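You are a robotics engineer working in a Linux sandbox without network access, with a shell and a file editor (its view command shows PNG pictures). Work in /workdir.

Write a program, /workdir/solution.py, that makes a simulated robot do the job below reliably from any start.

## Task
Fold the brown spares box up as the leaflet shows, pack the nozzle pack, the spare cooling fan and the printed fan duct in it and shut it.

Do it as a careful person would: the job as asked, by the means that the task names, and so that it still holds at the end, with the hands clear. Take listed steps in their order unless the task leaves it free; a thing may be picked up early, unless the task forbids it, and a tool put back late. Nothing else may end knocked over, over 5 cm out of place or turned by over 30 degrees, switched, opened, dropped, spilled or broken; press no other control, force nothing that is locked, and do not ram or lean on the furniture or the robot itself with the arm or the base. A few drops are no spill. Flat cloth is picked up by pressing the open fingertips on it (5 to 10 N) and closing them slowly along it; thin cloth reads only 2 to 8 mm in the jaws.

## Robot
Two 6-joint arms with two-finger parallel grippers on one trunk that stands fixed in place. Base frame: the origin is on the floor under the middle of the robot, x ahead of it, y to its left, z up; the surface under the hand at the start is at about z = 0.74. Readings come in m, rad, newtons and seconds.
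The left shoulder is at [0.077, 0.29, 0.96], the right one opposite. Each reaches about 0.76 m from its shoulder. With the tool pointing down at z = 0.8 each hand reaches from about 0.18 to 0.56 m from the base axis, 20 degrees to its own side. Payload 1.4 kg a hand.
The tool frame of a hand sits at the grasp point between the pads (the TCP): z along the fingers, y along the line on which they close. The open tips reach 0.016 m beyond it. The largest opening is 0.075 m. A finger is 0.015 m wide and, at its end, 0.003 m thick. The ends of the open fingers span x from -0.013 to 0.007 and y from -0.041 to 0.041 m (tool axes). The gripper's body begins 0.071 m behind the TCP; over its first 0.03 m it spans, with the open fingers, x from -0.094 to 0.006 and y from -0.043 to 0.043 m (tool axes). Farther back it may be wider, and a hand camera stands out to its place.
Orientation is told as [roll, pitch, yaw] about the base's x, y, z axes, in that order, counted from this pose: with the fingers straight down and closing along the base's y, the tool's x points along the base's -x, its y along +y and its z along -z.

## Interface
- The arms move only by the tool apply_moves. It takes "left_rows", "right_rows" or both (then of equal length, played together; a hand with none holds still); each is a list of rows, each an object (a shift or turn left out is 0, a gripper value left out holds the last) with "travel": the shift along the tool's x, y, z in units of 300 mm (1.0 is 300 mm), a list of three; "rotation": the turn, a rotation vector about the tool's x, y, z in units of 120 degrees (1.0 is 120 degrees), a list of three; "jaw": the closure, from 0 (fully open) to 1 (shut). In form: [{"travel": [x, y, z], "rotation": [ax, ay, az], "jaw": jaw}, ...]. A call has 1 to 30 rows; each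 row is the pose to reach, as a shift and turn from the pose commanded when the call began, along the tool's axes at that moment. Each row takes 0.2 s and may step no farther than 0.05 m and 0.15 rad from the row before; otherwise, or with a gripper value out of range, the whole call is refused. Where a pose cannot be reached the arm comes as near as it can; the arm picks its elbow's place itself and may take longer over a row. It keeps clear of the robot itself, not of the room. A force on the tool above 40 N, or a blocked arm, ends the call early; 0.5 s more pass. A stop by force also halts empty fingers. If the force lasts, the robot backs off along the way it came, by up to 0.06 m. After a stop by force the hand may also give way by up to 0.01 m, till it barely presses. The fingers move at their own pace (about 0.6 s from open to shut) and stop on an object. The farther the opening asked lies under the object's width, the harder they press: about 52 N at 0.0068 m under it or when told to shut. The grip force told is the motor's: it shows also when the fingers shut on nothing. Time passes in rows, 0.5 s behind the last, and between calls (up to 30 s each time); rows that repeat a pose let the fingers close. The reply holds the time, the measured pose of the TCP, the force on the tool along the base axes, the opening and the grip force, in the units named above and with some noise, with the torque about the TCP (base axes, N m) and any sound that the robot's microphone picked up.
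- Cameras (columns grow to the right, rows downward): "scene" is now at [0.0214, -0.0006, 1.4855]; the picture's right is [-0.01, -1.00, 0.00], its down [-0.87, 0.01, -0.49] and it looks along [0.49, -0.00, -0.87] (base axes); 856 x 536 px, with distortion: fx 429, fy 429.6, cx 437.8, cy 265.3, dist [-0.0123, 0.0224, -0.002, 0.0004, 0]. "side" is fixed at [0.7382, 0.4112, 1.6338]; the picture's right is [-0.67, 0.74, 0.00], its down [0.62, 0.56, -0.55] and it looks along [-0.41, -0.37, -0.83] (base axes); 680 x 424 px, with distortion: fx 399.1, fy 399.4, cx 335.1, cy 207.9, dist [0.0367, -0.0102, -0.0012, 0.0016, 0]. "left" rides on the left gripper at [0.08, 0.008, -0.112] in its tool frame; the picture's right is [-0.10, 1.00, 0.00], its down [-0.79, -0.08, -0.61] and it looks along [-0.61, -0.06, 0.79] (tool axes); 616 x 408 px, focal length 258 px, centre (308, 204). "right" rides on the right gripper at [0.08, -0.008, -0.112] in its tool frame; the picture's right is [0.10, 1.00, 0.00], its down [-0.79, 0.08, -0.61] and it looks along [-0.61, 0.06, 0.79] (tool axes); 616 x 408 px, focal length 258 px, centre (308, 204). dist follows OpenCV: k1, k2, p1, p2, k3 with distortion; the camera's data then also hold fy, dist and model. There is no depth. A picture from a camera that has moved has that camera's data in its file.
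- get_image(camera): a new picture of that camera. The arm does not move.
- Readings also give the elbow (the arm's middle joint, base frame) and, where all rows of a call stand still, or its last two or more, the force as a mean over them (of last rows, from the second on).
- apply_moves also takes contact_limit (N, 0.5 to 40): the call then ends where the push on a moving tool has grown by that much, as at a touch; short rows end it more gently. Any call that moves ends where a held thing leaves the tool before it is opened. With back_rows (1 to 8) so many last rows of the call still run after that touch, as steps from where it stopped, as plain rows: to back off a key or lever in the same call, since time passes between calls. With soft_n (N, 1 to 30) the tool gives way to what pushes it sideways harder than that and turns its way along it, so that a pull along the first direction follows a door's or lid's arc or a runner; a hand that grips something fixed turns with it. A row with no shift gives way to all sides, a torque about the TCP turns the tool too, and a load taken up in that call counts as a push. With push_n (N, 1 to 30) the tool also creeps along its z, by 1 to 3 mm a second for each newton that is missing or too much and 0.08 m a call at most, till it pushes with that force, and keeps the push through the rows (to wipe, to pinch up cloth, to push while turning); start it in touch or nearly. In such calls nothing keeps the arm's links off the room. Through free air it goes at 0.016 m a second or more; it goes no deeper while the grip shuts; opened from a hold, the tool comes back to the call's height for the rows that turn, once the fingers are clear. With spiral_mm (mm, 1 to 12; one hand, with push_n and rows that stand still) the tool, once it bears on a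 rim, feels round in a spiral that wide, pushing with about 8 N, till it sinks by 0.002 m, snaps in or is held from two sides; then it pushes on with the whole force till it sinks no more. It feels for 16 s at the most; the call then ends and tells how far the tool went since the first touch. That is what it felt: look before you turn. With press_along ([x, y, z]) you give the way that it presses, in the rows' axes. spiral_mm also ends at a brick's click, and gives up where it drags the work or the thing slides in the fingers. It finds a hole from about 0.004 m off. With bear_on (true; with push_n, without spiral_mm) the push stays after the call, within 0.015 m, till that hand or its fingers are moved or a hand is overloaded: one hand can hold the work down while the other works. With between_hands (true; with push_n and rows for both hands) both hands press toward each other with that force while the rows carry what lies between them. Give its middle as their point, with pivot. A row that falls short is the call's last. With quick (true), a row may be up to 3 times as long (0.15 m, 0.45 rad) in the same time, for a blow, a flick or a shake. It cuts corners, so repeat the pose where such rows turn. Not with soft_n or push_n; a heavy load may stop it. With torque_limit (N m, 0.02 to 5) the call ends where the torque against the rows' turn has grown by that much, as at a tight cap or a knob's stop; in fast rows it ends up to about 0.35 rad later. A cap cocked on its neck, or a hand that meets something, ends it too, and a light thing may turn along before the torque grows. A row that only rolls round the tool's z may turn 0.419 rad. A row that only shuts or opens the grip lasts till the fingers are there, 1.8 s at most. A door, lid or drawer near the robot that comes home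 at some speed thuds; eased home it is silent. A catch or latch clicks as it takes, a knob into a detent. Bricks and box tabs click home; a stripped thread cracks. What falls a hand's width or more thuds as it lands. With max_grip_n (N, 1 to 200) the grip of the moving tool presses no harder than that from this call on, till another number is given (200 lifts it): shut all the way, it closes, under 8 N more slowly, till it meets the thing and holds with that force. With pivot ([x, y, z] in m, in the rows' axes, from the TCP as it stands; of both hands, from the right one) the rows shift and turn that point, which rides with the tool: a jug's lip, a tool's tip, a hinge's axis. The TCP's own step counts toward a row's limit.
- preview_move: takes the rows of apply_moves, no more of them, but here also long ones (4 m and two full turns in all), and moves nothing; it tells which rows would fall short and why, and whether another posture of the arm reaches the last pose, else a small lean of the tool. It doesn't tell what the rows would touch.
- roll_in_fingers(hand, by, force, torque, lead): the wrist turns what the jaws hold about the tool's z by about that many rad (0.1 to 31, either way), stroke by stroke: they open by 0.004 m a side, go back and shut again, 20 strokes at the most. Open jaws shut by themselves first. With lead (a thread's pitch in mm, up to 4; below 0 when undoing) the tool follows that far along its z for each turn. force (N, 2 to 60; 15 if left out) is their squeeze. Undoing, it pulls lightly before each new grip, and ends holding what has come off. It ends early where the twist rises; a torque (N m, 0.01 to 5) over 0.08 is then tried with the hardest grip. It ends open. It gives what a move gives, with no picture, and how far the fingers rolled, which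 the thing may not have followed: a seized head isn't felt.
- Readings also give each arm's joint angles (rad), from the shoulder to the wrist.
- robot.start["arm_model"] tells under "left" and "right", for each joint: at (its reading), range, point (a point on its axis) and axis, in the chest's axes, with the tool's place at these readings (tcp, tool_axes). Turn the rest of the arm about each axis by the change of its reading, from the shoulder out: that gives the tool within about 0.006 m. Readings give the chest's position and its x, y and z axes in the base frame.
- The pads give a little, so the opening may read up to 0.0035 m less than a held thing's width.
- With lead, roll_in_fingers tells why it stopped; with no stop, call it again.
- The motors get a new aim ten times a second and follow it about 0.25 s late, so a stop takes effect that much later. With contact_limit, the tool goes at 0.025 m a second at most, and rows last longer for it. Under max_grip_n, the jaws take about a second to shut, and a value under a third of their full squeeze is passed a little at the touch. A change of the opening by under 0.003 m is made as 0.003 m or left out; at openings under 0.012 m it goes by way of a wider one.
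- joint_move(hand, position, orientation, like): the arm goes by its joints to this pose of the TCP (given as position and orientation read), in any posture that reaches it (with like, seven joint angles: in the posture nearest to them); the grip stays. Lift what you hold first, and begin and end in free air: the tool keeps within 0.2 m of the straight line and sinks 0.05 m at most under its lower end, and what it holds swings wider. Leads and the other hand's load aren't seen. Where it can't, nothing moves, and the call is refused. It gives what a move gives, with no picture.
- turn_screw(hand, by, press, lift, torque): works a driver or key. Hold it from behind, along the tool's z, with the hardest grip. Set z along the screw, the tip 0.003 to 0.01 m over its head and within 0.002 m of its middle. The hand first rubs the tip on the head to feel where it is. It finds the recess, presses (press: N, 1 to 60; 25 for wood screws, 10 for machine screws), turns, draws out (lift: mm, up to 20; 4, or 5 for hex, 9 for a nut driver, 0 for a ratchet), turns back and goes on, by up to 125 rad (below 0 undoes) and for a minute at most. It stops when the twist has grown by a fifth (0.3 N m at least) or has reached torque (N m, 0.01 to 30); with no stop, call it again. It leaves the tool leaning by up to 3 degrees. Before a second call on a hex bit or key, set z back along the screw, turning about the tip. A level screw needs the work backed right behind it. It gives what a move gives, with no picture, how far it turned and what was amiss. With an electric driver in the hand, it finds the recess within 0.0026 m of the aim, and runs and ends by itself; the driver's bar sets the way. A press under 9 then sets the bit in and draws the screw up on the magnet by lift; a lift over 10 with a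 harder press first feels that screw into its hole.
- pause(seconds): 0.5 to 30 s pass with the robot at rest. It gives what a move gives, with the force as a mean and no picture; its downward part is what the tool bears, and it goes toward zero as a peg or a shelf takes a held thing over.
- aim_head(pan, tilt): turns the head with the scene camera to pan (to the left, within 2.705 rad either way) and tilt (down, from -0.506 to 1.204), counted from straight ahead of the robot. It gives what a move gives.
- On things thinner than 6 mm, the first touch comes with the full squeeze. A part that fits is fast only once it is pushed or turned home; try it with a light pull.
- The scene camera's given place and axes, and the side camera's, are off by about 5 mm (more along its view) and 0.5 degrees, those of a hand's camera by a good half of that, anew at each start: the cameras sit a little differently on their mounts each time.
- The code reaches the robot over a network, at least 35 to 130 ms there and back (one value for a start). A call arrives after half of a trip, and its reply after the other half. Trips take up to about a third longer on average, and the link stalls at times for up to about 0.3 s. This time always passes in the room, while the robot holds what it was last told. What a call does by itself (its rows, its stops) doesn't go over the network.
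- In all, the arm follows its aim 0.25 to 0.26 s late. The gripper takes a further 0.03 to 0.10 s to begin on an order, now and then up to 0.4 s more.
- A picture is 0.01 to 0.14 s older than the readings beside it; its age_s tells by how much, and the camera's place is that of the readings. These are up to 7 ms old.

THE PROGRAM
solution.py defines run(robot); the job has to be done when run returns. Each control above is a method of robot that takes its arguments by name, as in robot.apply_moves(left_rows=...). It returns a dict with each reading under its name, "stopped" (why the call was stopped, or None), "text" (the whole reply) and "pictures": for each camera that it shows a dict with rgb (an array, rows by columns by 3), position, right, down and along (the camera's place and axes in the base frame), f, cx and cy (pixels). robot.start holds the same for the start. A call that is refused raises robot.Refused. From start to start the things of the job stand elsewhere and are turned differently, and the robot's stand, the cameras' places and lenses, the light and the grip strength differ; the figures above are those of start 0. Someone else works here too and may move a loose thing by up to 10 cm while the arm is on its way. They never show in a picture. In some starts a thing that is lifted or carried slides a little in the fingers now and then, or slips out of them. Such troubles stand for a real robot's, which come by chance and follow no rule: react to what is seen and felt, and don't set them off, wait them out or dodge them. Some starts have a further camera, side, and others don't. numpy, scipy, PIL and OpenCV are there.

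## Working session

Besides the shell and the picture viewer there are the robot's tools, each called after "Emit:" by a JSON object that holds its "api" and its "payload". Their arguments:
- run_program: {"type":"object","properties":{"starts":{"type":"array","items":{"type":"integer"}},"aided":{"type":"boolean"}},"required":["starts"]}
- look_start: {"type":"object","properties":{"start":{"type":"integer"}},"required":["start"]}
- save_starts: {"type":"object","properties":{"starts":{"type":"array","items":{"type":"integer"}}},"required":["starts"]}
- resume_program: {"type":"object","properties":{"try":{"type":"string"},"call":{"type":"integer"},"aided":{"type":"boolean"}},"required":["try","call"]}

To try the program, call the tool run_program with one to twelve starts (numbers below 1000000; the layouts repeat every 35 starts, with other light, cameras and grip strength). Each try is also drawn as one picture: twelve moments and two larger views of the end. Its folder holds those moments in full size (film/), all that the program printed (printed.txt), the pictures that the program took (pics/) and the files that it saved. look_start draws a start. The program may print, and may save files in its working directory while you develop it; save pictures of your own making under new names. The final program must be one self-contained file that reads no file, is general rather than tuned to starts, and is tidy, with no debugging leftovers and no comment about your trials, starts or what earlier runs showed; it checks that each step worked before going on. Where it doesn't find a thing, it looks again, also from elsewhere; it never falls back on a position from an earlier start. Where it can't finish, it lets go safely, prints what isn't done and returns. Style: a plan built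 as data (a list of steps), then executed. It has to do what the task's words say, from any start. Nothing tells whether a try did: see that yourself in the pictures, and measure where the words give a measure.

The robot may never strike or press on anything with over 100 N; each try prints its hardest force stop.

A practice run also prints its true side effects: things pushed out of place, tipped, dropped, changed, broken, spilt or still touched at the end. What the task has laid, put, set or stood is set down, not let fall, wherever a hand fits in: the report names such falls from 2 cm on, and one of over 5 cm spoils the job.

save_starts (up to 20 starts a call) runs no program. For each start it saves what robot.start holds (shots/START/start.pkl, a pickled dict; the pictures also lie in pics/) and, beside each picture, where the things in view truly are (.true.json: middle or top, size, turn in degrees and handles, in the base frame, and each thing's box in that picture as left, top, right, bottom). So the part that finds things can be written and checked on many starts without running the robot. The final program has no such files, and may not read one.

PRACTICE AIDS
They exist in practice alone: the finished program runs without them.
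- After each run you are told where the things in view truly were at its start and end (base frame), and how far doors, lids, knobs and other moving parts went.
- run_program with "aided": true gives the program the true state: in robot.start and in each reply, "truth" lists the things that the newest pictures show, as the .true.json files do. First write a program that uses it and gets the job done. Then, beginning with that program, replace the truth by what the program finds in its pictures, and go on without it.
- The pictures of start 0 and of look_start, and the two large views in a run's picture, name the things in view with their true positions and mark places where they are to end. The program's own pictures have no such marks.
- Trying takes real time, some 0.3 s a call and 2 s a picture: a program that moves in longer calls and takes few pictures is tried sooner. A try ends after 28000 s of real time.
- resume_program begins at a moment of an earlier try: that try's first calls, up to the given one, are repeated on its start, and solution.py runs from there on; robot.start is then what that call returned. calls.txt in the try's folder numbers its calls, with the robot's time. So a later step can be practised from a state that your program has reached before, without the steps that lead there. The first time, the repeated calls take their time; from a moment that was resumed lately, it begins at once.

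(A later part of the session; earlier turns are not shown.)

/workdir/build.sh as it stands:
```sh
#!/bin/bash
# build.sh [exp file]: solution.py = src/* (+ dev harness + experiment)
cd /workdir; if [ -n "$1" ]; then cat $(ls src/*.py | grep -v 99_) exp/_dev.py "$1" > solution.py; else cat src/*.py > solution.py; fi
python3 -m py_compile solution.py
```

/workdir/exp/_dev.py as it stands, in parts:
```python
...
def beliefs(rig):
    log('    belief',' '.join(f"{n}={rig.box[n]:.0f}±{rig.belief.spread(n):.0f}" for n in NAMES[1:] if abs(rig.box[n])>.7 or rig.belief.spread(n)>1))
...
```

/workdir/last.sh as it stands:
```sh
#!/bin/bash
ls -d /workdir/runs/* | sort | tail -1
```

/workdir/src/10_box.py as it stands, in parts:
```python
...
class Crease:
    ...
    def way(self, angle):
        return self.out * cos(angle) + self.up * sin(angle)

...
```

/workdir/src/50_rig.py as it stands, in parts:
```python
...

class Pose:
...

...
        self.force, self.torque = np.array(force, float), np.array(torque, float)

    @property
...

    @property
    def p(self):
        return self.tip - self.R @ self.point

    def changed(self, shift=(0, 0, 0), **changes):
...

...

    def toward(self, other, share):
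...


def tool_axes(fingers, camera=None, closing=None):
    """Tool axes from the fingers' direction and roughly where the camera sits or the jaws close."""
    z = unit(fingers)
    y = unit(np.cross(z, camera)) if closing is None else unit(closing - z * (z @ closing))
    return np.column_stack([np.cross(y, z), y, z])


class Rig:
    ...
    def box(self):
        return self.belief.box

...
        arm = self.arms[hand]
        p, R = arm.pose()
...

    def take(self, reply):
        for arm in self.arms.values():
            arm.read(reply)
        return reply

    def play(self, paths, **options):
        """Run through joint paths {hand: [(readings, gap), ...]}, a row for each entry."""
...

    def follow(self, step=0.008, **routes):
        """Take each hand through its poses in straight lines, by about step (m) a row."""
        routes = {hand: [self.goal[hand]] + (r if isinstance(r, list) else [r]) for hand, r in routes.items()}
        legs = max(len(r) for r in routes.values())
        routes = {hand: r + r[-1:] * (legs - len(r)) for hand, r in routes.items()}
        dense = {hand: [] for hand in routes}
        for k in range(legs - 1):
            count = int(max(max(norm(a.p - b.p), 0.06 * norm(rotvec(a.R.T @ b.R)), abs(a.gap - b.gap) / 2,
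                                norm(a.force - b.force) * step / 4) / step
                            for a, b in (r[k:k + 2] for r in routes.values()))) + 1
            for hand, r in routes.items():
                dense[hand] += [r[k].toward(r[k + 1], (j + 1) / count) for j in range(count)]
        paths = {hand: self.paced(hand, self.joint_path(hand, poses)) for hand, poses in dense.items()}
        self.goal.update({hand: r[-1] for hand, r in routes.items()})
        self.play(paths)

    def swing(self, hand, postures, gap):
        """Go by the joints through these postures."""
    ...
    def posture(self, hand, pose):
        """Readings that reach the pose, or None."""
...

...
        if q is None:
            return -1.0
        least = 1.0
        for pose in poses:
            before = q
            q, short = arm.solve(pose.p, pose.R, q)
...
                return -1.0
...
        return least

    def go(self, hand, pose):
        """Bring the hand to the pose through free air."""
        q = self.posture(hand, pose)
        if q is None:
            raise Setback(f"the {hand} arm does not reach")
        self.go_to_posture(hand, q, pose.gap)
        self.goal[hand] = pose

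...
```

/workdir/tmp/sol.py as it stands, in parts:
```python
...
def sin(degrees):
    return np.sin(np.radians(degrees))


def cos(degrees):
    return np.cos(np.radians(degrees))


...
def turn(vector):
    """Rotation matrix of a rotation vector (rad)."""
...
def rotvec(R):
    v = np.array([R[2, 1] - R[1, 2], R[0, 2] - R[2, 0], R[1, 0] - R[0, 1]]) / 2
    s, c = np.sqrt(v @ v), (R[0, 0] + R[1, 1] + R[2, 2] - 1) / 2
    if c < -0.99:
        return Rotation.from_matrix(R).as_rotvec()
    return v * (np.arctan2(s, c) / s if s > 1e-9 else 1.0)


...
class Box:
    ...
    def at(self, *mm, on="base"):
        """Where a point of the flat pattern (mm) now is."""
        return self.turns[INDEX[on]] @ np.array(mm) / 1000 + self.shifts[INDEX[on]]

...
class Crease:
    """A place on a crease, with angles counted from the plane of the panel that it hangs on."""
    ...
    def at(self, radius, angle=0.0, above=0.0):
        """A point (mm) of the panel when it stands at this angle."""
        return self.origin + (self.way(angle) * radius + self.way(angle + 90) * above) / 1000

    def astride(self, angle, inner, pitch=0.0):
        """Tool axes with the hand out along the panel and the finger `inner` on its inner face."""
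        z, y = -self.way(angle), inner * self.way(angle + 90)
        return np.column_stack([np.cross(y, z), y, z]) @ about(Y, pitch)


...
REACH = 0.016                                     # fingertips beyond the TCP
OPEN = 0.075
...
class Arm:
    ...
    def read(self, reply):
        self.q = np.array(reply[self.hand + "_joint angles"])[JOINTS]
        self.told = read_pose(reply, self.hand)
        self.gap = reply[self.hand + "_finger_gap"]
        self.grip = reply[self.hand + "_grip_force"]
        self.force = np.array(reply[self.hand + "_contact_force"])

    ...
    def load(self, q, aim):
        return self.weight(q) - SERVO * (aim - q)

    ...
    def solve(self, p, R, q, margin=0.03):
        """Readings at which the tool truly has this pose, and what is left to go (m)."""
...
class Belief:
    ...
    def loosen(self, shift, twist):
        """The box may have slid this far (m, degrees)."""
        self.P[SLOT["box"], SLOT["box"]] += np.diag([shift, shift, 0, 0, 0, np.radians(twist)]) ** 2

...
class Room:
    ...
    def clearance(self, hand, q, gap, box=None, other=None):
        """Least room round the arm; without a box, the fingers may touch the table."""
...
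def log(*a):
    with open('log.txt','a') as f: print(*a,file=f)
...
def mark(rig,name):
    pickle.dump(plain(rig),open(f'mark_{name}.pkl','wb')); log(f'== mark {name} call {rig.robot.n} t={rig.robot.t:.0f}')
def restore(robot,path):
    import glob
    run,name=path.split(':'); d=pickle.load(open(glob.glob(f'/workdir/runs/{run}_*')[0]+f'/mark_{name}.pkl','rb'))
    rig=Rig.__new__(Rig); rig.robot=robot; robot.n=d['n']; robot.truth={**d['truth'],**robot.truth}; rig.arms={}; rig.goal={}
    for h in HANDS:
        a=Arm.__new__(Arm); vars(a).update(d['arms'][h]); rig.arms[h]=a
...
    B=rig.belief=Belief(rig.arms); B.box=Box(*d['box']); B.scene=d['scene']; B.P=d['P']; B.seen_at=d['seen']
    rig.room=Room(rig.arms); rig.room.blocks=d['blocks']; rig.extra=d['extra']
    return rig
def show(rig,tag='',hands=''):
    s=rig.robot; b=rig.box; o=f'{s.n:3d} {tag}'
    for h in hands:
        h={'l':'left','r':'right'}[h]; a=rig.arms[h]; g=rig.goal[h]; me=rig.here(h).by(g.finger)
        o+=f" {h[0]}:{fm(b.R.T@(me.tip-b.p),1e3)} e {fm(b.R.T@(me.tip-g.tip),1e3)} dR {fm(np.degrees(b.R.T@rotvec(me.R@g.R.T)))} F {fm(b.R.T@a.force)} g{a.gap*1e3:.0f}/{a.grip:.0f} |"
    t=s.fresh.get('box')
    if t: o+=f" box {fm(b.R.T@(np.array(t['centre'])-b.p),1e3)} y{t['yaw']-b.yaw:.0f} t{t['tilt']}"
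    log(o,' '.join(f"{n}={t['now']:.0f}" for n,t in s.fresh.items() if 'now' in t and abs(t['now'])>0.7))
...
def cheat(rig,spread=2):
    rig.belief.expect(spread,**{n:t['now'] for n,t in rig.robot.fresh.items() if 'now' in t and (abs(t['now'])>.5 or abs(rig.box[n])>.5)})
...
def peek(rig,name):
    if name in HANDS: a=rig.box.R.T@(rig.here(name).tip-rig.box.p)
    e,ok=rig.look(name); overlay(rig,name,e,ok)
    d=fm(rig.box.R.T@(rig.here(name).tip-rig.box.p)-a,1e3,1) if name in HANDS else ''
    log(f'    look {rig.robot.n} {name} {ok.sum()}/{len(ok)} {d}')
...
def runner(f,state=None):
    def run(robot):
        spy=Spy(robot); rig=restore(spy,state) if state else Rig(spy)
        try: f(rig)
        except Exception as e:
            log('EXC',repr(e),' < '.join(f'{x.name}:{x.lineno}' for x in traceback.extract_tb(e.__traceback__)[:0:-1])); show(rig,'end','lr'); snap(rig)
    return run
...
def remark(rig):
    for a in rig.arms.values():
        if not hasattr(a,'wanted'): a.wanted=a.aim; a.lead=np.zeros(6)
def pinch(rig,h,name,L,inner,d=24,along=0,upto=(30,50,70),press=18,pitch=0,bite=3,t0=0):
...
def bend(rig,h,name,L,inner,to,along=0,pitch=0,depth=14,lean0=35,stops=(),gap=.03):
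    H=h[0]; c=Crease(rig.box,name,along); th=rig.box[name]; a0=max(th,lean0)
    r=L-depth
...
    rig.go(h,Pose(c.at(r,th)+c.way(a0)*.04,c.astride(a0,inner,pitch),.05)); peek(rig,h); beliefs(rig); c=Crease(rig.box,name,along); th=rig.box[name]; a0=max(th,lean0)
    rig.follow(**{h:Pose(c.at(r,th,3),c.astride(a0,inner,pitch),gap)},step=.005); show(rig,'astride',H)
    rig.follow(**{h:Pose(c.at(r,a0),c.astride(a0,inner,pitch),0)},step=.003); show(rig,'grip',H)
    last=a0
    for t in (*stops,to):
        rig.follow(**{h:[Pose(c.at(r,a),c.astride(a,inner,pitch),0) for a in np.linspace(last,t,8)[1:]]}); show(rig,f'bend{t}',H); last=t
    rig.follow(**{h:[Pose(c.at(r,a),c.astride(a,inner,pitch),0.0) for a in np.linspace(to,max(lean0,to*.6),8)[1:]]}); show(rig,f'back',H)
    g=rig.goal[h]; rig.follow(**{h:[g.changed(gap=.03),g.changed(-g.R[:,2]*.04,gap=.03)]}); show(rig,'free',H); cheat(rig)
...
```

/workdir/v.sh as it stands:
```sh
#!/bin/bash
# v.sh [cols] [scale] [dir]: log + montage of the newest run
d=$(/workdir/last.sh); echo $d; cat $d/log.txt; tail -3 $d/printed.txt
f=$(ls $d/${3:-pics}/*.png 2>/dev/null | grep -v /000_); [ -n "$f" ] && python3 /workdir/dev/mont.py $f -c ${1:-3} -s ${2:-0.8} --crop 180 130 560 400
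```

```bash
cd /workdir && python3 - <<'E'
s=open('src/50_rig.py').read()
a=s.index('class Pose:'); b=s.index('def tool_axes')
s=s[:a]+'''class Pose:
    """A pose of the tool, told by the tip of one finger (-1, 1) or the middle between the tips (0)."""

    def __init__(self, tip, R, gap=OPEN, finger=0, force=(0, 0, 0), torque=(0, 0, 0)):
        self.tip, self.R, self.gap, self.finger = np.array(tip, float), R, gap, finger
        self.force, self.torque = np.array(force, float), np.array(torque, float)

    @property
    def point(self):
        return np.array([0.001, self.finger * max(self.gap, 0) / 2, REACH])

    @property
    def p(self):
        return self.tip - self.R @ self.point

    def changed(self, shift=(0, 0, 0), **changes):
        return Pose(**{**vars(self), "tip": self.tip + shift, **changes})

    def by(self, finger):
        """The same pose, told by another finger."""
        return self.changed(self.R[:, 1] * (finger - self.finger) * self.gap / 2, finger=finger)

    def toward(self, other, share):
        start = vars(self.by(other.finger))
        blend = {key: start[key] + (value - start[key]) * share for key, value in vars(other).items() if key != "R"}
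        return Pose(R=self.R @ turn(rotvec(self.R.T @ other.R) * share), **blend)


'''+s[b:]
s=s.replace('''    def here(self, hand, point=(0.001, 0, REACH)):
        arm = self.arms[hand]
        p, R = arm.pose()
        return Pose(p + R @ point, R, arm.gap_aim, point=point)
''','''    def here(self, hand):
        arm = self.arms[hand]
        p, R = arm.pose()
        return Pose(p + R @ (0.001, 0, REACH), R, arm.gap)
''')
s=s.replace('''    def go(self, hand, pose):''','''    def ease(self, hand, poses):
        """How well an arm can go through these poses: the least of its margins, below 0 if it cannot."""
        arm, q = self.arms[hand], self.posture(hand, poses[0])
        if q is None:
            return -1.0
        least = 1.0
        for pose in poses:
            before = q
            q, short = arm.solve(pose.p, pose.R, q)
            if short > 0.001 or abs(q - before).max() > 1.2:
                return -1.0
            least = min(least, (q - arm.limits[0]).min(), (arm.limits[1] - q).min(), (q[2] - 0.15) / 2,
                        30 * self.room.clearance(hand, q, pose.gap))
        return least

    def go(self, hand, pose):''')
open('src/50_rig.py','w').write(s)
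s=open('exp/_dev.py').read()
s=s.replace("me=rig.here(h,g.point)","me=rig.here(h).by(g.finger)")
s=s.replace("g=Pose.__new__(Pose); vars(g).update(d['goal'][h]); rig.goal[h]=g","rig.goal[h]=Pose(**{k:v for k,v in d['goal'][h].items() if k!='point'})")
s=s.replace("""    r=L-depth
""","""    r=L-depth
    e,pitch=max((round(rig.ease(h,[Pose(c.at(r,a),c.astride(a,inner,p),gap) for a in np.linspace(a0,to,6)]),2)-abs(p)/400,p) for p in range(-40,41,10)); log('    pitch',pitch,e)
""")
open('exp/_dev.py','w').write(s)
E
cat > exp/e1.py <<'E'
def main(rig):
    remark(rig)
    pinch(rig,'left','flap',39.8,-1,d=24,upto=(15,30),bite=4,press=20)
    cheat(rig); mark(rig,'up')
    for to in (70,90,120,145):
        bend(rig,'left','flap',39.8,-1,to,depth=8 if to==70 else 16)
run=runner(main,'021:cal')
E
./build.sh exp/e1.py; cp solution.py tmp/sol.py; python3 - <<'E'
import sys,pickle; sys.path.insert(0,'/workdir/tmp')
from sol import *
class R: start=pickle.load(open('shots/0/start.pkl','rb')); truth={}
rig=restore(R,'021:cal'); remark(rig); c=Crease(rig.box,'flap')
for a in (35,60,90,120,145): print(a,[round(rig.ease('left',[Pose(c.at(28,a),c.astride(a,-1,p),.03)]),2) for p in range(-40,41,10)])
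E
```

```text
35 [np.float64(0.43), np.float64(0.52), np.float64(0.44), np.float64(0.17), -1.0, -1.0, -1.0, -1.0, -1.0]
60 [np.float64(0.77), np.float64(0.85), np.float64(0.85), np.float64(0.71), np.float64(0.47), np.float64(0.22), -1.0, -1.0, -1.0]
90 [np.float64(0.51), np.float64(0.68), np.float64(0.88), np.float64(0.91), np.float64(0.8), np.float64(0.17), np.float64(-0.61), -1.0, -1.0]
120 [np.float64(0.37), np.float64(0.55), np.float64(0.75), np.float64(0.97), np.float64(0.85), np.float64(0.4), np.float64(-0.38), np.float64(-1.0), -1.0]
145 [np.float64(0.42), np.float64(0.59), np.float64(0.55), np.float64(0.55), np.float64(0.59), np.float64(0.46), np.float64(-0.06), -1.0, -1.0]
```

Emit:
{"api": "resume_program", "payload": {"try": "021_start0", "call": 25, "aided": true}}

```text
start 0: the program ran to its end; ended at 127 s after 37 calls; force stops 0; side effects: none; picture: runs/023_start0/film.png
truly, at the start (base frame, m): brown spares box middle [0.389, 0.134, 0.741], turned -5.0 degrees; nozzle pack middle [0.34, -0.228, 0.758], turned 111.0 degrees; brown spares box inside top [0.389, 0.136, 0.743], turned -5.0 degrees; spare cooling fan middle [0.499, -0.167, 0.759], turned 111.0 degrees; printed fan duct middle [0.42, -0.198, 0.759], turned 111.0 degrees; spares order board middle [0.424, -0.196, 0.744], turned 111.0 degrees; brown spares box left side middle [0.278, 0.144, 0.741], turned to -0.0 degrees (shut 90.0, open 0.0); brown spares box left front ear middle [0.27, 0.049, 0.741], turned to -0.0 degrees (shut 90.0, open 0.0); brown spares box left back ear middle [0.286, 0.237, 0.741], turned to 0.0 degrees (shut 90.0, open 0.0); brown spares box front wall middle [0.381, 0.041, 0.741], turned to -0.0 degrees (shut 90.0, open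 0.0); brown spares box back wall middle [0.397, 0.228, 0.741], turned to -0.0 degrees (shut 90.0, open 0.0); brown spares box inner wall middle [0.376, -0.014, 0.741], turned to 0.0 degrees (shut 90.0, open 0.0); brown spares box wall top middle [0.379, 0.013, 0.741], turned to -0.0 degrees (shut 90.0, open 0.0); brown spares box left lid wing middle [0.305, 0.327, 0.741], turned to 0.0 degrees (shut 90.0, open 0.0); brown spares box right side middle [0.5, 0.125, 0.741], turned to -0.0 degrees (shut 90.0, open 0.0); brown spares box lid middle [0.404, 0.316, 0.741], turned to -0.0 degrees (shut 90.0, open 0.0)
truly, at the end (base frame, m): brown spares box middle [0.388, 0.115, 0.742], turned -4.0 degrees; nozzle pack middle [0.34, -0.228, 0.758], turned 111.0 degrees; brown spares box inside top [0.388, 0.116, 0.743], turned -4.0 degrees; spare cooling fan middle [0.499, -0.167, 0.759], turned 111.0 degrees; printed fan duct middle [0.42, -0.198, 0.759], turned 111.0 degrees; brown spares box lid flap middle [0.408, 0.38, 0.742], turned to 2.4 degrees (shut 90.0, open 0.0); brown spares box lid middle [0.402, 0.296, 0.741], turned to -0.0 degrees (shut 90.0, open 0.0); brown spares box left lid wing middle [0.302, 0.307, 0.742], turned to 0.1 degrees (shut 90.0, open 0.0); brown spares box right lid wing middle [0.502, 0.292, 0.742], turned to 0.1 degrees (shut 90.0, open 0.0); brown spares box back wall middle [0.395, 0.208, 0.742], turned to 0.0 degrees (shut 90.0, open 0.0); brown spares box left back ear middle [0.284, 0.216, 0.742], turned to 0.0 degrees (shut 90.0, open 0.0); brown spares box right back ear middle [0.506, 0.199, 0.742], turned to 0.0 degrees (shut 90.0, open 0.0); brown spares box left side middle [0.277, 0.123, 0.742], turned to 0.0 degrees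 (shut 90.0, open 0.0); brown spares box right side middle [0.499, 0.106, 0.742], turned to 0.0 degrees (shut 90.0, open 0.0); box leaflet middle [0.668, 0.182, 0.873], turned -81.0 degrees; yellow towel middle [0.625, 0.639, 0.765], its own corners [[0.655, 0.739, 0.748], [0.555, 0.658, 0.741], [0.599, 0.518, 0.743], [0.674, 0.686, 0.755]], 20% lying open
truly, parts that move: brown spares box left side turns from 90 (shut) to 0 (open) degrees: -0 at the start, -0 to -0 on the way, 0 at the end; brown spares box left front ear turns from 90 (shut) to 0 (open) degrees: -0 at the start, -0 to -0 on the way, -0 at the end; brown spares box left back ear turns from 90 (shut) to 0 (open) degrees: 0 at the start, 0 to 0 on the way, 0 at the end; brown spares box front wall turns from 90 (shut) to 0 (open) degrees: -0 at the start, -0 to -0 on the way, -0 at the end; brown spares box back wall turns from 90 (shut) to 0 (open) degrees: -0 at the start, -0 to -0 on the way, 0 at the end; brown spares box inner wall turns from 90 (shut) to 0 (open) degrees: 0 at the start, 0 to 0 on the way, 0 at the end; brown spares box wall top turns from 90 (shut) to 0 (open) degrees: -0 at the start, -0 to -0 on the way, -0 at the end; brown spares box left lid wing turns from 90 (shut) to 0 (open) degrees: 0 at the start, 0 to 0.1 on the way, 0.1 at the end
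```

```bash
cd /workdir && ./v.sh 3 0.7 ov
```

```text
/workdir/runs/023_start0
    look 27 left 120/128 0.8,-3.9,1.0
 28 down l:-0,222,2 e -0,-1,2 dR -0,0,-0 F -1,-0,1 g72/0 | box 0,0,-0 y-0 t0 
 29 press l:-1,223,1 e -1,0,-0 dR 0,0,-0 F 2,0,22 g72/0 | box 0,0,1 y-0 t0 
 30 bite l:-1,225,1 e -1,3,-0 dR 0,0,0 F 1,2,19 g62/13 | box 0,3,1 y-0 t0 
 31 roll15 l:-1,226,2 e -1,4,1 dR 0,0,0 F -0,2,19 g62/14 | box 0,3,1 y-0 t0 flap=15
 32 roll30 l:0,227,2 e 0,5,1 dR 1,-1,0 F 1,4,17 g57/0 | box 0,2,1 y-0 t0 flap=3
 33 open l:-1,227,2 e -1,5,0 dR 2,0,0 F 0,-0,18 g74/0 | box 0,2,1 y-0 t0 flap=3
 34 off l:-1,227,52 e -1,5,0 dR 1,-0,0 F -1,1,-1 g75/0 | box 0,2,1 y-0 t0 flap=3
== mark up call 34 t=66
    pitch -30 0.455
    look 36 left 154/261 -1.8,2.1,0.5
    belief flap=2±1
 37 astride l:2,292,14 e 2,14,10 dR 1,-1,2 F -1,4,3 g29/0 | box 0,2,1 y-0 t0 flap=3
 38 grip l:0,274,19 e 0,2,0 dR -0,-0,0 F 1,2,-1 g0/40 | box 1,-6,1 y-0 t0 flap=2
 39 bend70 l:-1,259,30 e -1,2,-0 dR 0,0,0 F 1,2,-1 g0/40 | box 1,-6,1 y-0 t0 flap=2
 40 back l:-1,272,21 e -1,2,-0 dR 0,0,1 F -2,-5,3 g0/40 | box 1,-6,1 y-0 t0 flap=2
 41 free l:-20,296,45 e 0,0,0 dR -0,-0,0 F -0,-1,-2 g30/0 | box 1,-6,1 y-0 t0 flap=2
    pitch -30 0.455
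    look 43 left 160/263 0.3,2.3,0.5
    belief flap=3±1
 44 astride l:2,284,15 e 2,14,11 dR 1,-1,2 F -2,5,3 g30/0 | box 1,-6,1 y-0 t0 flap=2
 45 grip l:-1,267,12 e -1,1,-1 dR 0,-0,0 F 0,1,-1 g0/37 | box 1,-19,1 y1 t0 flap=2
 46 bend90 l:-1,248,24 e -1,1,0 dR -0,0,0 F 3,2,-3 g0/37 | box 1,-19,1 y1 t0 flap=2
 47 back l:-1,260,19 e -1,0,-0 dR 0,0,0 F -3,-3,1 g0/37 | box 1,-19,1 y1 t0 flap=2
 48 free l:-21,282,46 e -1,1,-1 dR -0,0,0 F -1,-1,-0 g30/0 | box 1,-19,1 y1 t0 flap=2
    pitch -30 0.455
    look 50 left 132/269 -0.4,1.0,-0.2
    belief flap=1±2
 51 astride l:2,285,15 e 2,15,11 dR 1,-1,2 F -1,7,4 g30/0 | box 1,-19,1 y1 t0 flap=2
 52 grip l:-1,268,14 e -1,2,-0 dR -0,-0,0 F 0,1,-1 g0/41 | box 1,-19,1 y1 t0 flap=2
 53 bend120 l:-3,235,19 e -3,1,-1 dR -0,0,0 F 1,1,3 g0/40 | box 1,-19,1 y1 t0 flap=2
 54 back l:-1,254,22 e -1,0,-1 dR 0,-0,0 F -1,-0,-0 g0/40 | box 1,-19,1 y1 t0 flap=2
 55 free l:-23,266,55 e -3,2,-0 dR 0,0,0 F 1,0,-1 g30/0 | box 1,-19,1 y1 t0 flap=2
    pitch -30 0.455
    look 57 left 136/267 -0.1,0.2,0.2
    belief flap=1±2
 58 astride l:2,286,14 e 2,16,11 dR 1,-1,2 F -0,4,3 g29/0 | box 1,-19,1 y1 t0 flap=2
 59 grip l:-2,266,12 e -2,0,-1 dR -0,0,0 F 0,2,-1 g0/40 | box 1,-19,1 y1 t0 flap=2
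 60 bend145 l:0,227,14 e 0,0,1 dR -0,-0,0 F 1,-0,2 g0/39 | box 1,-19,1 y1 t0 flap=2
 61 back l:0,246,24 e 0,-1,0 dR -0,0,-0 F 3,2,-1 g0/40 | box 1,-19,1 y1 t0 flap=2
 62 free l:-22,250,59 e -2,1,0 dR 0,0,0 F -1,-2,-0 g30/0 | box 1,-19,1 y1 t0 flap=2
```

```bash
cd /workdir && python3 - <<'E'
s=open('src/50_rig.py').read()
s=s.replace('''    def follow(self, step=0.008, **routes):
        """Take each hand through its poses in straight lines, by about step (m) a row."""''','''    def follow(self, step=0.008, squeeze=None, **routes):
        """Take each hand through its poses in straight lines, by about step (m) a row.

        With squeeze (N), the jaws shut with that force whatever gap the poses tell of.
        """''')
s=s.replace('''        self.play(paths)

    def swing''','''        if squeeze:
            paths = {hand: [(q, 0.0) for q, _ in path] for hand, path in paths.items()}
        self.play(paths, max_grip_n=squeeze or 200)

    def swing''')
open('src/50_rig.py','w').write(s)
E
cat > exp/e1.py <<'E'
def pinch(rig,h,name,L,inner,d=3,along=0,upto=(30,50),press=22,squeeze=10,share=.2,step=.008):
    H=h[0]; c=Crease(rig.box,name,along); t0=max(0,rig.box[name])
    def pose(th,F=0,share=0,lift=0,extra=0):
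        u,n=d+L*cos(th),L*sin(th)-(2.8+L*sin(t0))
        al=np.degrees(np.arctan2(n,u)); g=np.hypot(u,n)/1000
        R=c.astride(90+al,inner,pitch*min(1,max(0,th-t0)/30)); f=-c.up*F
        return Pose(c.at(-d,0,1.4+lift),R,min(OPEN,g+extra/1000),inner,f,np.cross(c.way(al)*g*share,f))
    pitch=0
    log(f'-- pinch {name} d={d} P={press} S={squeeze} ease',[round(float(rig.ease(h,[pose(t)])),2) for t in (t0,*upto)])
    rig.go(h,pose(t0,lift=25,extra=9)); peek(rig,h); c=Crease(rig.box,name,along)
    rig.follow(**{h:[pose(t0,lift=3,extra=9),pose(t0,lift=-1,extra=9)]},step=.004)
    rig.follow(**{h:pose(t0,press,share+.1,extra=9)}); show(rig,'press',H)
    rig.follow(**{h:[pose(t0,press,share)]*3},step=.002,squeeze=squeeze); show(rig,'bite',H)
    last=t0
    for th in upto:
        rig.follow(**{h:[pose(t,press) for t in np.linspace(last,th,4)[1:]]},step=step,squeeze=squeeze); show(rig,f'roll{th}',H); last=th
        if rig.arms[h].gap<L/1000-.012: break
    g=pose(t0+(last-t0)*.5,8)
    rig.follow(**{h:g},squeeze=squeeze)
    g=g.changed(gap=min(OPEN,g.gap+.014),force=(0,0,0))
    rig.follow(**{h:[g,g.changed(c.up*.05)]}); show(rig,'off',H); rig.belief.loosen(.004,1); cheat(rig)
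def main(rig):
    remark(rig)
    pinch(rig,'left','flap',39.8,-1,upto=(20,35,50,62))
    pinch(rig,'left','inner',46.8,1,upto=(35,50,62),squeeze=13,press=25)
    pinch(rig,'left','fearL',59.3,1,upto=(35,50,62),squeeze=7,press=16,along=4)
    pinch(rig,'left','sideL',49.2,1,upto=(20,35),along=-30)
    mark(rig,'up')
run=runner(main,'021:cal')
E
./build.sh exp/e1.py
```

```text
(no output)
```

Emit:
{"api": "resume_program", "payload": {"try": "021_start0", "call": 25, "aided": true}}

```text
start 0: the program ran to its end; ended at 87 s after 21 calls; force stops 0; side effects: none; picture: runs/024_start0/film.png
truly, at the start (base frame, m): brown spares box middle [0.389, 0.134, 0.741], turned -5.0 degrees; nozzle pack middle [0.34, -0.228, 0.758], turned 111.0 degrees; brown spares box inside top [0.389, 0.136, 0.743], turned -5.0 degrees; spare cooling fan middle [0.499, -0.167, 0.759], turned 111.0 degrees; printed fan duct middle [0.42, -0.198, 0.759], turned 111.0 degrees; spares order board middle [0.424, -0.196, 0.744], turned 111.0 degrees; brown spares box left side middle [0.278, 0.144, 0.741], turned to -0.0 degrees (shut 90.0, open 0.0); brown spares box left front ear middle [0.27, 0.049, 0.741], turned to -0.0 degrees (shut 90.0, open 0.0); brown spares box left back ear middle [0.286, 0.237, 0.741], turned to 0.0 degrees (shut 90.0, open 0.0); brown spares box front wall middle [0.381, 0.041, 0.741], turned to -0.0 degrees (shut 90.0, open 0.0); brown spares box back wall middle [0.397, 0.228, 0.741], turned to -0.0 degrees (shut 90.0, open 0.0); brown spares box inner wall middle [0.376, -0.014, 0.741], turned to 0.0 degrees (shut 90.0, open 0.0); brown spares box wall top middle [0.379, 0.013, 0.741], turned to -0.0 degrees (shut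 90.0, open 0.0); brown spares box left lid wing middle [0.305, 0.327, 0.741], turned to 0.0 degrees (shut 90.0, open 0.0); brown spares box right side middle [0.5, 0.125, 0.741], turned to -0.0 degrees (shut 90.0, open 0.0); brown spares box lid middle [0.404, 0.316, 0.741], turned to -0.0 degrees (shut 90.0, open 0.0)
truly, at the end (base frame, m): brown spares box middle [0.39, 0.14, 0.742], turned -5.0 degrees; nozzle pack middle [0.34, -0.228, 0.758], turned 111.0 degrees; brown spares box inside top [0.39, 0.142, 0.743], turned -5.0 degrees; spare cooling fan middle [0.499, -0.167, 0.759], turned 111.0 degrees; printed fan duct middle [0.42, -0.198, 0.759], turned 111.0 degrees; brown spares box inner wall middle [0.377, -0.006, 0.752], turned to 26.8 degrees (shut 90.0, open 0.0); brown spares box wall top middle [0.379, 0.019, 0.742], turned to -0.4 degrees (shut 90.0, open 0.0); brown spares box front wall middle [0.382, 0.047, 0.742], turned to -0.1 degrees (shut 90.0, open 0.0); brown spares box right front ear middle [0.492, 0.036, 0.742], turned to 0.0 degrees (shut 90.0, open 0.0); brown spares box left front ear middle [0.271, 0.055, 0.742], turned to 0.0 degrees (shut 90.0, open 0.0); brown spares box right side middle [0.5, 0.131, 0.742], turned to 0.0 degrees (shut 90.0, open 0.0); brown spares box left side middle [0.279, 0.15, 0.742], turned to 0.0 degrees (shut 90.0, open 0.0); spares order board middle [0.424, -0.196, 0.744], turned 111.0 degrees; brown spares box back wall middle [0.397, 0.234, 0.742], turned to 0.0 degrees (shut 90.0, open 0.0); brown spares box right back ear middle [0.508, 0.224, 0.742], turned to 0.0 degrees (shut 90.0, open 0.0); brown spares box left back ear middle [0.287, 0.243, 0.742], turned to 0.0 degrees (shut 90.0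, open 0.0)
truly, parts that move: brown spares box left side turns from 90 (shut) to 0 (open) degrees: -0 at the start, -0 to -0 on the way, 0 at the end; brown spares box left front ear turns from 90 (shut) to 0 (open) degrees: -0 at the start, -0 to -0 on the way, 0 at the end; brown spares box left back ear turns from 90 (shut) to 0 (open) degrees: 0 at the start, 0 to 0 on the way, 0 at the end; brown spares box front wall turns from 90 (shut) to 0 (open) degrees: -0 at the start, -0.1 to -0 on the way, -0.1 at the end; brown spares box back wall turns from 90 (shut) to 0 (open) degrees: -0 at the start, -0 to -0 on the way, 0 at the end; brown spares box inner wall turns from 90 (shut) to 0 (open) degrees: 0 at the start, 0 to 61.4 on the way, 26.8 at the end; brown spares box wall top turns from 90 (shut) to 0 (open) degrees: -0 at the start, -0.4 to 8.9 on the way, -0.4 at the end; brown spares box left lid wing turns from 90 (shut) to 0 (open) degrees: 0 at the start, 0 to 0.1 on the way, 0.1 at the end
```

```bash
cd /workdir && ./v.sh 3 0.7 ov
```

```text
/workdir/runs/024_start0
-- pinch flap d=3 P=22 S=10 ease [0.78, 0.84, 0.86, 0.75, 0.55]
    look 27 left 122/131 -0.3,-2.4,1.0
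 29 press l:-1,243,1 e -1,-0,-0 dR 1,0,-0 F 1,-3,24 g52/0 | box 0,0,1 y-0 t0 
 30 bite l:-2,245,1 e -2,1,-0 dR 0,0,-0 F -2,0,21 g43/6 | box 0,2,1 y-0 t0 
 31 roll20 l:-1,247,1 e -1,4,-0 dR -0,0,0 F 1,2,20 g41/11 | box 0,2,1 y-0 t0 flap=19
 32 roll35 l:-0,247,2 e -0,4,1 dR 0,-0,0 F -2,2,23 g40/7 | box 0,2,1 y-0 t0 flap=34
 33 roll50 l:-1,249,5 e -1,6,4 dR 0,0,0 F -3,2,23 g37/6 | box 0,1,1 y-0 t0 flap=46
 34 roll62 l:-0,248,7 e -0,5,5 dR 1,-0,0 F -1,2,24 g37/10 | box 0,1,1 y-0 t0 flap=59
 36 off l:-1,246,53 e -1,3,1 dR 1,0,-1 F 1,-0,-1 g56/0 | box 0,0,1 y-0 t0 flap=26
-- pinch inner d=3 P=25 S=13 ease [0.5, 0.77, 0.82, 0.61]
    look 38 left 91/96 -0.3,2.2,-1.2
 40 press l:-1,-122,3 e -1,-1,1 dR -0,0,-0 F 0,1,26 g58/0 | box 1,1,1 y-1 t0 
 41 bite l:-2,-123,3 e -2,-2,1 dR -0,0,-0 F -0,-1,24 g50/10 | box 1,-1,1 y-1 t0 
 42 roll35 l:-3,-126,4 e -3,-4,2 dR 0,-0,-0 F 1,-2,25 g48/15 | box 1,-1,1 y-1 t0 inner=25 top=9
 43 roll50 l:-3,-126,5 e -3,-5,4 dR -0,-0,-1 F 2,-3,27 g47/8 | box 1,-1,1 y-1 t0 inner=44 top=6
 44 roll62 l:-5,-126,6 e -5,-4,5 dR -1,0,-1 F 2,0,27 g45/8 | box 1,-1,1 y-1 t0 inner=61 top=3
    >> 45 stopped in row 5 (left hand): the held thing left the tool; the commanded pose is now the measured one
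EXC Setback('a move ended early: stopped in row 5 (left hand): the held thing left the tool; the commanded pose is now the measured one') play:814 < follow:858 < pinch:1064 < main:1070
 45 end l:-0,-147,16 e 0,0,0 dR 0,0,0 F -2,1,-0 g29/0 | r:-39,-618,238 e 3,0,-1 dR 0,-0,1 F 0,-0,-0 g75/0 | box 1,6,1 y-1 t0 inner=28
```

```bash
cd /workdir && python3 - <<'E'
s=open('exp/_dev.py').read()
s=s[:s.index('def pinch(')]
s+='''def tryit(f,*a,**k):
    try: f(*a,**k)
    except Setback as e: log('    (',e,')')
def pinch(rig,h,name,L,inner,d=3,along=0,upto=(62,),press=22,squeeze=10,share=.2,step=.008,pitch=0):
    H=h[0]; c=Crease(rig.box,name,along); t0=max(0,rig.box[name])
    def pose(th,F=0,share=0,lift=0,extra=0):
        u,n=d+L*cos(th),L*sin(th)-(2.8+L*sin(t0))
        al=np.degrees(np.arctan2(n,u)); g=np.hypot(u,n)/1000
        R=c.astride(90+al,inner,pitch*min(1,max(0,th-t0)/30)); f=-c.up*F
        return Pose(c.at(-d,0,1.4+lift),R,min(OPEN,g+extra/1000),inner,f,np.cross(c.way(al)*g*share,f))
    log(f'-- pinch {name} d={d} P={press} S={squeeze} ease',[round(float(rig.ease(h,[pose(t)])),2) for t in (t0,*upto)])
    rig.go(h,pose(t0,lift=25,extra=9)); peek(rig,h); c=Crease(rig.box,name,along)
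    rig.follow(**{h:[pose(t0,lift=3,extra=9),pose(t0,lift=-1,extra=9)]},step=.004)
    rig.follow(**{h:pose(t0,press,share+.1,extra=9)})
    rig.follow(**{h:[pose(t0,press,share)]*3},step=.002,squeeze=squeeze); show(rig,'bite',H)
    last=t0
    for th in upto:
        tryit(rig.follow,**{h:[pose(t,press) for t in np.linspace(last,th,4)[1:]]},step=step,squeeze=squeeze); show(rig,f'roll{th}',H); last=th
        if rig.arms[h].gap<L/1000-.012: break
    g=pose(last,0,lift=2,extra=14)
    tryit(rig.follow,**{h:g}); rig.follow(**{h:g.changed(c.up*.05)}); show(rig,'off',H); rig.belief.loosen(.004,1); cheat(rig)
def bend(rig,h,name,L,inner,to,along=0,depth=14,lean0=35,stops=(),gap=.024,back=None):
    H=h[0]; c=Crease(rig.box,name,along); th=rig.box[name]; a0=max(th,lean0); r=L-depth
    e,pitch=max((round(rig.ease(h,[Pose(c.at(r,a),c.astride(a,inner,p),gap) for a in np.linspace(a0,to,6)]),2)-abs(p)/100,p) for p in range(-40,41,10)); log(f'-- bend {name} {to} pitch',pitch,round(e,2))
    def astride(out=0): return Pose(c.at(L,th,-5)+c.way(a0)*(out-depth)/1000,c.astride(a0,inner,pitch),gap,-inner)
    rig.go(h,astride(40)); peek(rig,h); beliefs(rig); c=Crease(rig.box,name,along); th=rig.box[name]; a0=max(th,lean0)
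    rig.follow(**{h:astride()},step=.005); show(rig,'astride',H)
    rig.follow(**{h:Pose(c.at(r,a0),c.astride(a0,inner,pitch),0)},step=.003); show(rig,'grip',H)
    last=a0
    for t in (*stops,to):
        rig.follow(**{h:[Pose(c.at(r,a),c.astride(a,inner,pitch),0) for a in np.linspace(last,t,8)[1:]]}); show(rig,f'bend{t}',H); last=t
    rig.follow(**{h:[Pose(c.at(r,a),c.astride(a,inner,pitch),0.0) for a in np.linspace(to,back or max(lean0,(to-18)*.6),8)[1:]]}); show(rig,f'back',H)
    g=rig.goal[h]; rig.follow(**{h:[g.changed(gap=.02),g.changed(-g.R[:,2]*.04,gap=.02)]}); show(rig,'free',H); rig.belief.loosen(.004,1); cheat(rig)
'''
open('exp/_dev.py','w').write(s)
E
cat > exp/e1.py <<'E'
def main(rig):
    remark(rig)
    pinch(rig,'left','flap',39.8,-1); mark(rig,'up')
    for to in (90,120,145):
        bend(rig,'left','flap',39.8,-1,to,depth=14)
    mark(rig,'b')
run=runner(main,'021:cal')
E
./build.sh exp/e1.py
```

```text
(no output)
```

Emit:
{"api": "resume_program", "payload": {"try": "021_start0", "call": 25, "aided": true}}

```text
start 0: the program ran to its end; ended at 116 s after 30 calls; force stops 0; side effects: none; picture: runs/025_start0/film.png
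truly, at the start (base frame, m): brown spares box middle [0.389, 0.134, 0.741], turned -5.0 degrees; nozzle pack middle [0.34, -0.228, 0.758], turned 111.0 degrees; brown spares box inside top [0.389, 0.136, 0.743], turned -5.0 degrees; spare cooling fan middle [0.499, -0.167, 0.759], turned 111.0 degrees; printed fan duct middle [0.42, -0.198, 0.759], turned 111.0 degrees; spares order board middle [0.424, -0.196, 0.744], turned 111.0 degrees; brown spares box left side middle [0.278, 0.144, 0.741], turned to -0.0 degrees (shut 90.0, open 0.0); brown spares box left front ear middle [0.27, 0.049, 0.741], turned to -0.0 degrees (shut 90.0, open 0.0); brown spares box left back ear middle [0.286, 0.237, 0.741], turned to 0.0 degrees (shut 90.0, open 0.0); brown spares box front wall middle [0.381, 0.041, 0.741], turned to -0.0 degrees (shut 90.0, open 0.0); brown spares box back wall middle [0.397, 0.228, 0.741], turned to -0.0 degrees (shut 90.0, open 0.0); brown spares box inner wall middle [0.376, -0.014, 0.741], turned to 0.0 degrees (shut 90.0, open 0.0); brown spares box wall top middle [0.379, 0.013, 0.741], turned to -0.0 degrees (shut 90.0, open 0.0); brown spares box left lid wing middle [0.305, 0.327, 0.741], turned to 0.0 degrees (shut 90.0, open 0.0); brown spares box right side middle [0.5, 0.125, 0.741], turned to -0.0 degrees (shut 90.0, open 0.0); brown spares box lid middle [0.404, 0.316, 0.741], turned to -0.0 degrees (shut 90.0, open 0.0)
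truly, at the end (base frame, m): brown spares box middle [0.391, 0.138, 0.742], turned -5.0 degrees; nozzle pack middle [0.34, -0.228, 0.758], turned 111.0 degrees; brown spares box inside top [0.391, 0.139, 0.743], turned -5.0 degrees; spare cooling fan middle [0.499, -0.167, 0.759], turned 111.0 degrees; printed fan duct middle [0.42, -0.198, 0.759], turned 111.0 degrees; brown spares box lid flap middle [0.414, 0.388, 0.761], turned to 73.9 degrees (shut 90.0, open 0.0); brown spares box lid middle [0.408, 0.319, 0.742], turned to 0.0 degrees (shut 90.0, open 0.0); brown spares box left lid wing middle [0.308, 0.332, 0.742], turned to 0.5 degrees (shut 90.0, open 0.0); brown spares box right lid wing middle [0.508, 0.313, 0.742], turned to 0.4 degrees (shut 90.0, open 0.0); brown spares box back wall middle [0.399, 0.231, 0.742], turned to -0.0 degrees (shut 90.0, open 0.0); brown spares box left back ear middle [0.289, 0.241, 0.742], turned to 0.1 degrees (shut 90.0, open 0.0); brown spares box right back ear middle [0.51, 0.22, 0.742], turned to 0.1 degrees (shut 90.0, open 0.0); brown spares box left side middle [0.28, 0.148, 0.742], turned to 0.4 degrees (shut 90.0, open 0.0); brown spares box right side middle [0.501, 0.127, 0.742], turned to 0.4 degrees (shut 90.0, open 0.0); yellow towel middle [0.625, 0.639, 0.765], its own corners [[0.655, 0.739, 0.748], [0.555, 0.658, 0.741], [0.599, 0.518, 0.743], [0.674, 0.686, 0.755]], 20% lying open; box leaflet middle [0.668, 0.182, 0.873], turned -81.0 degrees
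truly, parts that move: brown spares box left side turns from 90 (shut) to 0 (open) degrees: -0 at the start, -0 to 0.4 on the way, 0.4 at the end; brown spares box left front ear turns from 90 (shut) to 0 (open) degrees: -0 at the start, -0 to -0 on the way, -0 at the end; brown spares box left back ear turns from 90 (shut) to 0 (open) degrees: 0 at the start, 0 to 0.1 on the way, 0.1 at the end; brown spares box front wall turns from 90 (shut) to 0 (open) degrees: -0 at the start, -0 to -0 on the way, 0 at the end; brown spares box back wall turns from 90 (shut) to 0 (open) degrees: -0 at the start, -0.1 to -0 on the way, -0 at the end; brown spares box inner wall turns from 90 (shut) to 0 (open) degrees: 0 at the start, 0 to 0 on the way, 0 at the end; brown spares box wall top turns from 90 (shut) to 0 (open) degrees: -0 at the start, -0 to -0 on the way, -0 at the end; brown spares box left lid wing turns from 90 (shut) to 0 (open) degrees: 0 at the start, 0 to 0.5 on the way, 0.5 at the end
```

```bash
cd /workdir && ./v.sh 3 0.7 ov
```

```text
/workdir/runs/025_start0
-- pinch flap d=3 P=22 S=10 ease [0.78, 0.55]
    look 27 left 122/131 -0.3,-2.4,1.0
 30 bite l:-2,246,1 e -2,2,-1 dR 0,0,0 F -2,-1,22 g42/20 | box 1,3,1 y-0 t0 
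 31 roll62 l:-1,250,6 e -1,6,5 dR 1,0,0 F -3,3,22 g37/7 | box 1,3,1 y-0 t0 flap=59
 33 off l:0,249,57 e 0,6,3 dR 1,0,0 F 2,-2,-1 g53/0 | box 1,3,1 y-0 t0 flap=27
== mark up call 33 t=64
-- bend flap 90 pitch -20 0.25
    look 36 left 235/335 0.9,-0.6,0.8
    belief flap=27±1
 37 astride l:-2,273,5 e -2,0,-0 dR -0,0,0 F 0,2,-1 g24/0 | box 4,1,1 y-0 t0 flap=27
 38 grip l:0,267,15 e 0,-0,0 dR 0,0,0 F -3,-4,2 g2/52 | box 3,-0,1 y-0 t0 flap=35
 39 bend90 l:0,245,28 e 0,-1,2 dR -1,-0,0 F 1,2,-0 g2/52 | box 3,-1,1 y-0 t0 flap=89
 40 back l:-0,265,18 e -0,0,1 dR 0,0,0 F -3,-3,1 g2/52 | box 2,-1,1 y-0 t0 flap=43
 41 free l:-14,293,44 e 0,0,0 dR -0,-0,0 F 0,0,-3 g20/0 | box 2,0,1 y-0 t0 flap=43
-- bend flap 120 pitch -20 0.44
    look 43 left 233/342 -0.6,1.2,0.1
    belief flap=43±1
 44 astride l:-3,269,12 e -3,0,-2 dR 0,1,0 F 3,5,-1 g24/0 | box 4,1,1 y0 t0 flap=43
 45 grip l:0,265,19 e 0,0,1 dR 0,0,-0 F 2,1,1 g2/52 | box 3,-1,1 y-1 t0 flap=43
 46 bend120 l:2,231,25 e 2,-2,3 dR -0,-0,-0 F 1,0,5 g2/52 | box 2,1,1 y-1 t0 flap=120
 47 back l:1,261,25 e 1,2,3 dR 1,-0,0 F 4,2,-1 g2/52 | box 5,1,1 y0 t0 flap=62
 48 free l:-14,279,54 e -0,2,-1 dR 0,0,0 F -0,-1,-1 g20/0 | box 5,1,1 y0 t0 flap=60
-- bend flap 145 pitch 0 0.47
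    look 50 left 255/381 -3.8,-1.7,0.4
    belief flap=61±1
 51 astride l:-1,264,21 e -1,1,0 dR 0,-0,0 F -2,-1,1 g24/0 | box -0,-0,1 y0 t0 flap=60
 52 grip l:1,258,25 e 1,-1,2 dR -0,0,-0 F -2,-2,1 g2/52 | box -0,-2,1 y-1 t0 flap=60
 53 bend145 l:2,224,18 e 2,-1,3 dR 0,-1,0 F 3,-1,-1 g2/52 | box 3,3,1 y0 t0 flap=145
 54 back l:-0,256,27 e -0,3,2 dR 0,-0,0 F -7,-5,3 g2/53 | box 1,2,1 y0 t0 flap=76
 55 free l:-1,262,64 e -1,1,0 dR 0,-0,0 F 2,1,-1 g20/0 | box 1,2,1 y0 t0 flap=74
== mark b call 55 t=116
```

```bash
cd /workdir
python3 - <<'E'
s=open('exp/_dev.py').read()
s=s.replace("gap=.024,back=None):","gap=.024,back=None,hold=0):").replace("""    rig.follow(**{h:[Pose(c.at(r,a),c.astride(a,inner,pitch),0.0) for a in np.linspace(to,back""","""    for _ in range(hold): rig.take(rig.robot.pause(seconds=30))
    rig.follow(**{h:[Pose(c.at(r,a),c.astride(a,inner,pitch),0.0) for a in np.linspace(to,back""")
s=s.replace("; show(rig,'astride',H)","").replace("; show(rig,'grip',H)","").replace("; show(rig,f'back',H)","")
open('exp/_dev.py','w').write(s)
E
cat > exp/e1.py <<'E'
def main(rig):
    bend(rig,'left','flap',39.8,-1,90,hold=3,back=55)
    bend(rig,'left','flap',39.8,-1,150,back=80)
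    bend(rig,'left','flap',39.8,-1,55,back=68)
    bend(rig,'left','flap',39.8,-1,35,back=52)
    bend(rig,'left','flap',39.8,-1,90,back=70)
    bend(rig,'left','flap',39.8,-1,115,back=70)
run=runner(main,'025:up')
E
./build.sh exp/e1.py
```

```text
(no output)
```

Emit:
{"api": "resume_program", "payload": {"try": "025_start0", "call": 33, "aided": true}}

```text
start 0: the program ran to its end; ended at 245 s after 46 calls; force stops 0; side effects: none; picture: runs/026_start0/film.png
truly, at the start (base frame, m): brown spares box middle [0.389, 0.134, 0.741], turned -5.0 degrees; nozzle pack middle [0.34, -0.228, 0.758], turned 111.0 degrees; brown spares box inside top [0.389, 0.136, 0.743], turned -5.0 degrees; spare cooling fan middle [0.499, -0.167, 0.759], turned 111.0 degrees; printed fan duct middle [0.42, -0.198, 0.759], turned 111.0 degrees; spares order board middle [0.424, -0.196, 0.744], turned 111.0 degrees; brown spares box left side middle [0.278, 0.144, 0.741], turned to -0.0 degrees (shut 90.0, open 0.0); brown spares box left front ear middle [0.27, 0.049, 0.741], turned to -0.0 degrees (shut 90.0, open 0.0); brown spares box left back ear middle [0.286, 0.237, 0.741], turned to 0.0 degrees (shut 90.0, open 0.0); brown spares box front wall middle [0.381, 0.041, 0.741], turned to -0.0 degrees (shut 90.0, open 0.0); brown spares box back wall middle [0.397, 0.228, 0.741], turned to -0.0 degrees (shut 90.0, open 0.0); brown spares box inner wall middle [0.376, -0.014, 0.741], turned to 0.0 degrees (shut 90.0, open 0.0); brown spares box wall top middle [0.379, 0.013, 0.741], turned to -0.0 degrees (shut 90.0, open 0.0); brown spares box left lid wing middle [0.305, 0.327, 0.741], turned to 0.0 degrees (shut 90.0, open 0.0); brown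 spares box right side middle [0.5, 0.125, 0.741], turned to -0.0 degrees (shut 90.0, open 0.0); brown spares box lid middle [0.404, 0.316, 0.741], turned to -0.0 degrees (shut 90.0, open 0.0)
truly, at the end (base frame, m): brown spares box middle [0.387, 0.139, 0.742], turned -6.0 degrees; nozzle pack middle [0.34, -0.228, 0.758], turned 111.0 degrees; brown spares box inside top [0.387, 0.141, 0.743], turned -6.0 degrees; spare cooling fan middle [0.499, -0.167, 0.759], turned 111.0 degrees; printed fan duct middle [0.42, -0.198, 0.759], turned 111.0 degrees; brown spares box lid flap middle [0.412, 0.391, 0.76], turned to 70.4 degrees (shut 90.0, open 0.0); brown spares box lid middle [0.405, 0.32, 0.742], turned to 0.0 degrees (shut 90.0, open 0.0); brown spares box left lid wing middle [0.306, 0.333, 0.742], turned to 0.2 degrees (shut 90.0, open 0.0); brown spares box right lid wing middle [0.505, 0.313, 0.742], turned to 0.2 degrees (shut 90.0, open 0.0); brown spares box back wall middle [0.396, 0.232, 0.742], turned to -0.0 degrees (shut 90.0, open 0.0); brown spares box left back ear middle [0.286, 0.243, 0.742], turned to 0.0 degrees (shut 90.0, open 0.0); brown spares box right back ear middle [0.507, 0.221, 0.742], turned to 0.0 degrees (shut 90.0, open 0.0); brown spares box left side middle [0.276, 0.15, 0.742], turned to 0.2 degrees (shut 90.0, open 0.0); brown spares box right side middle [0.497, 0.128, 0.742], turned to 0.2 degrees (shut 90.0, open 0.0); yellow towel middle [0.625, 0.639, 0.765], its own corners [[0.655, 0.739, 0.748], [0.555, 0.658, 0.741], [0.599, 0.518, 0.743], [0.674, 0.686, 0.755]], 20% lying open; box leaflet middle [0.668, 0.182, 0.873], turned -81.0 degrees
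truly, parts that move: brown spares box left side turns from 90 (shut) to 0 (open) degrees: -0 at the start, -0 to 0.2 on the way, 0.2 at the end; brown spares box left front ear turns from 90 (shut) to 0 (open) degrees: -0 at the start, -0 to -0 on the way, -0 at the end; brown spares box left back ear turns from 90 (shut) to 0 (open) degrees: 0 at the start, 0 to 0 on the way, 0 at the end; brown spares box front wall turns from 90 (shut) to 0 (open) degrees: -0 at the start, -0 to -0 on the way, 0 at the end; brown spares box back wall turns from 90 (shut) to 0 (open) degrees: -0 at the start, -0.1 to -0 on the way, -0 at the end; brown spares box inner wall turns from 90 (shut) to 0 (open) degrees: 0 at the start, 0 to 0 on the way, 0 at the end; brown spares box wall top turns from 90 (shut) to 0 (open) degrees: -0 at the start, -0 to -0 on the way, -0 at the end; brown spares box left lid wing turns from 90 (shut) to 0 (open) degrees: 0 at the start, 0 to 0.3 on the way, 0.2 at the end
```

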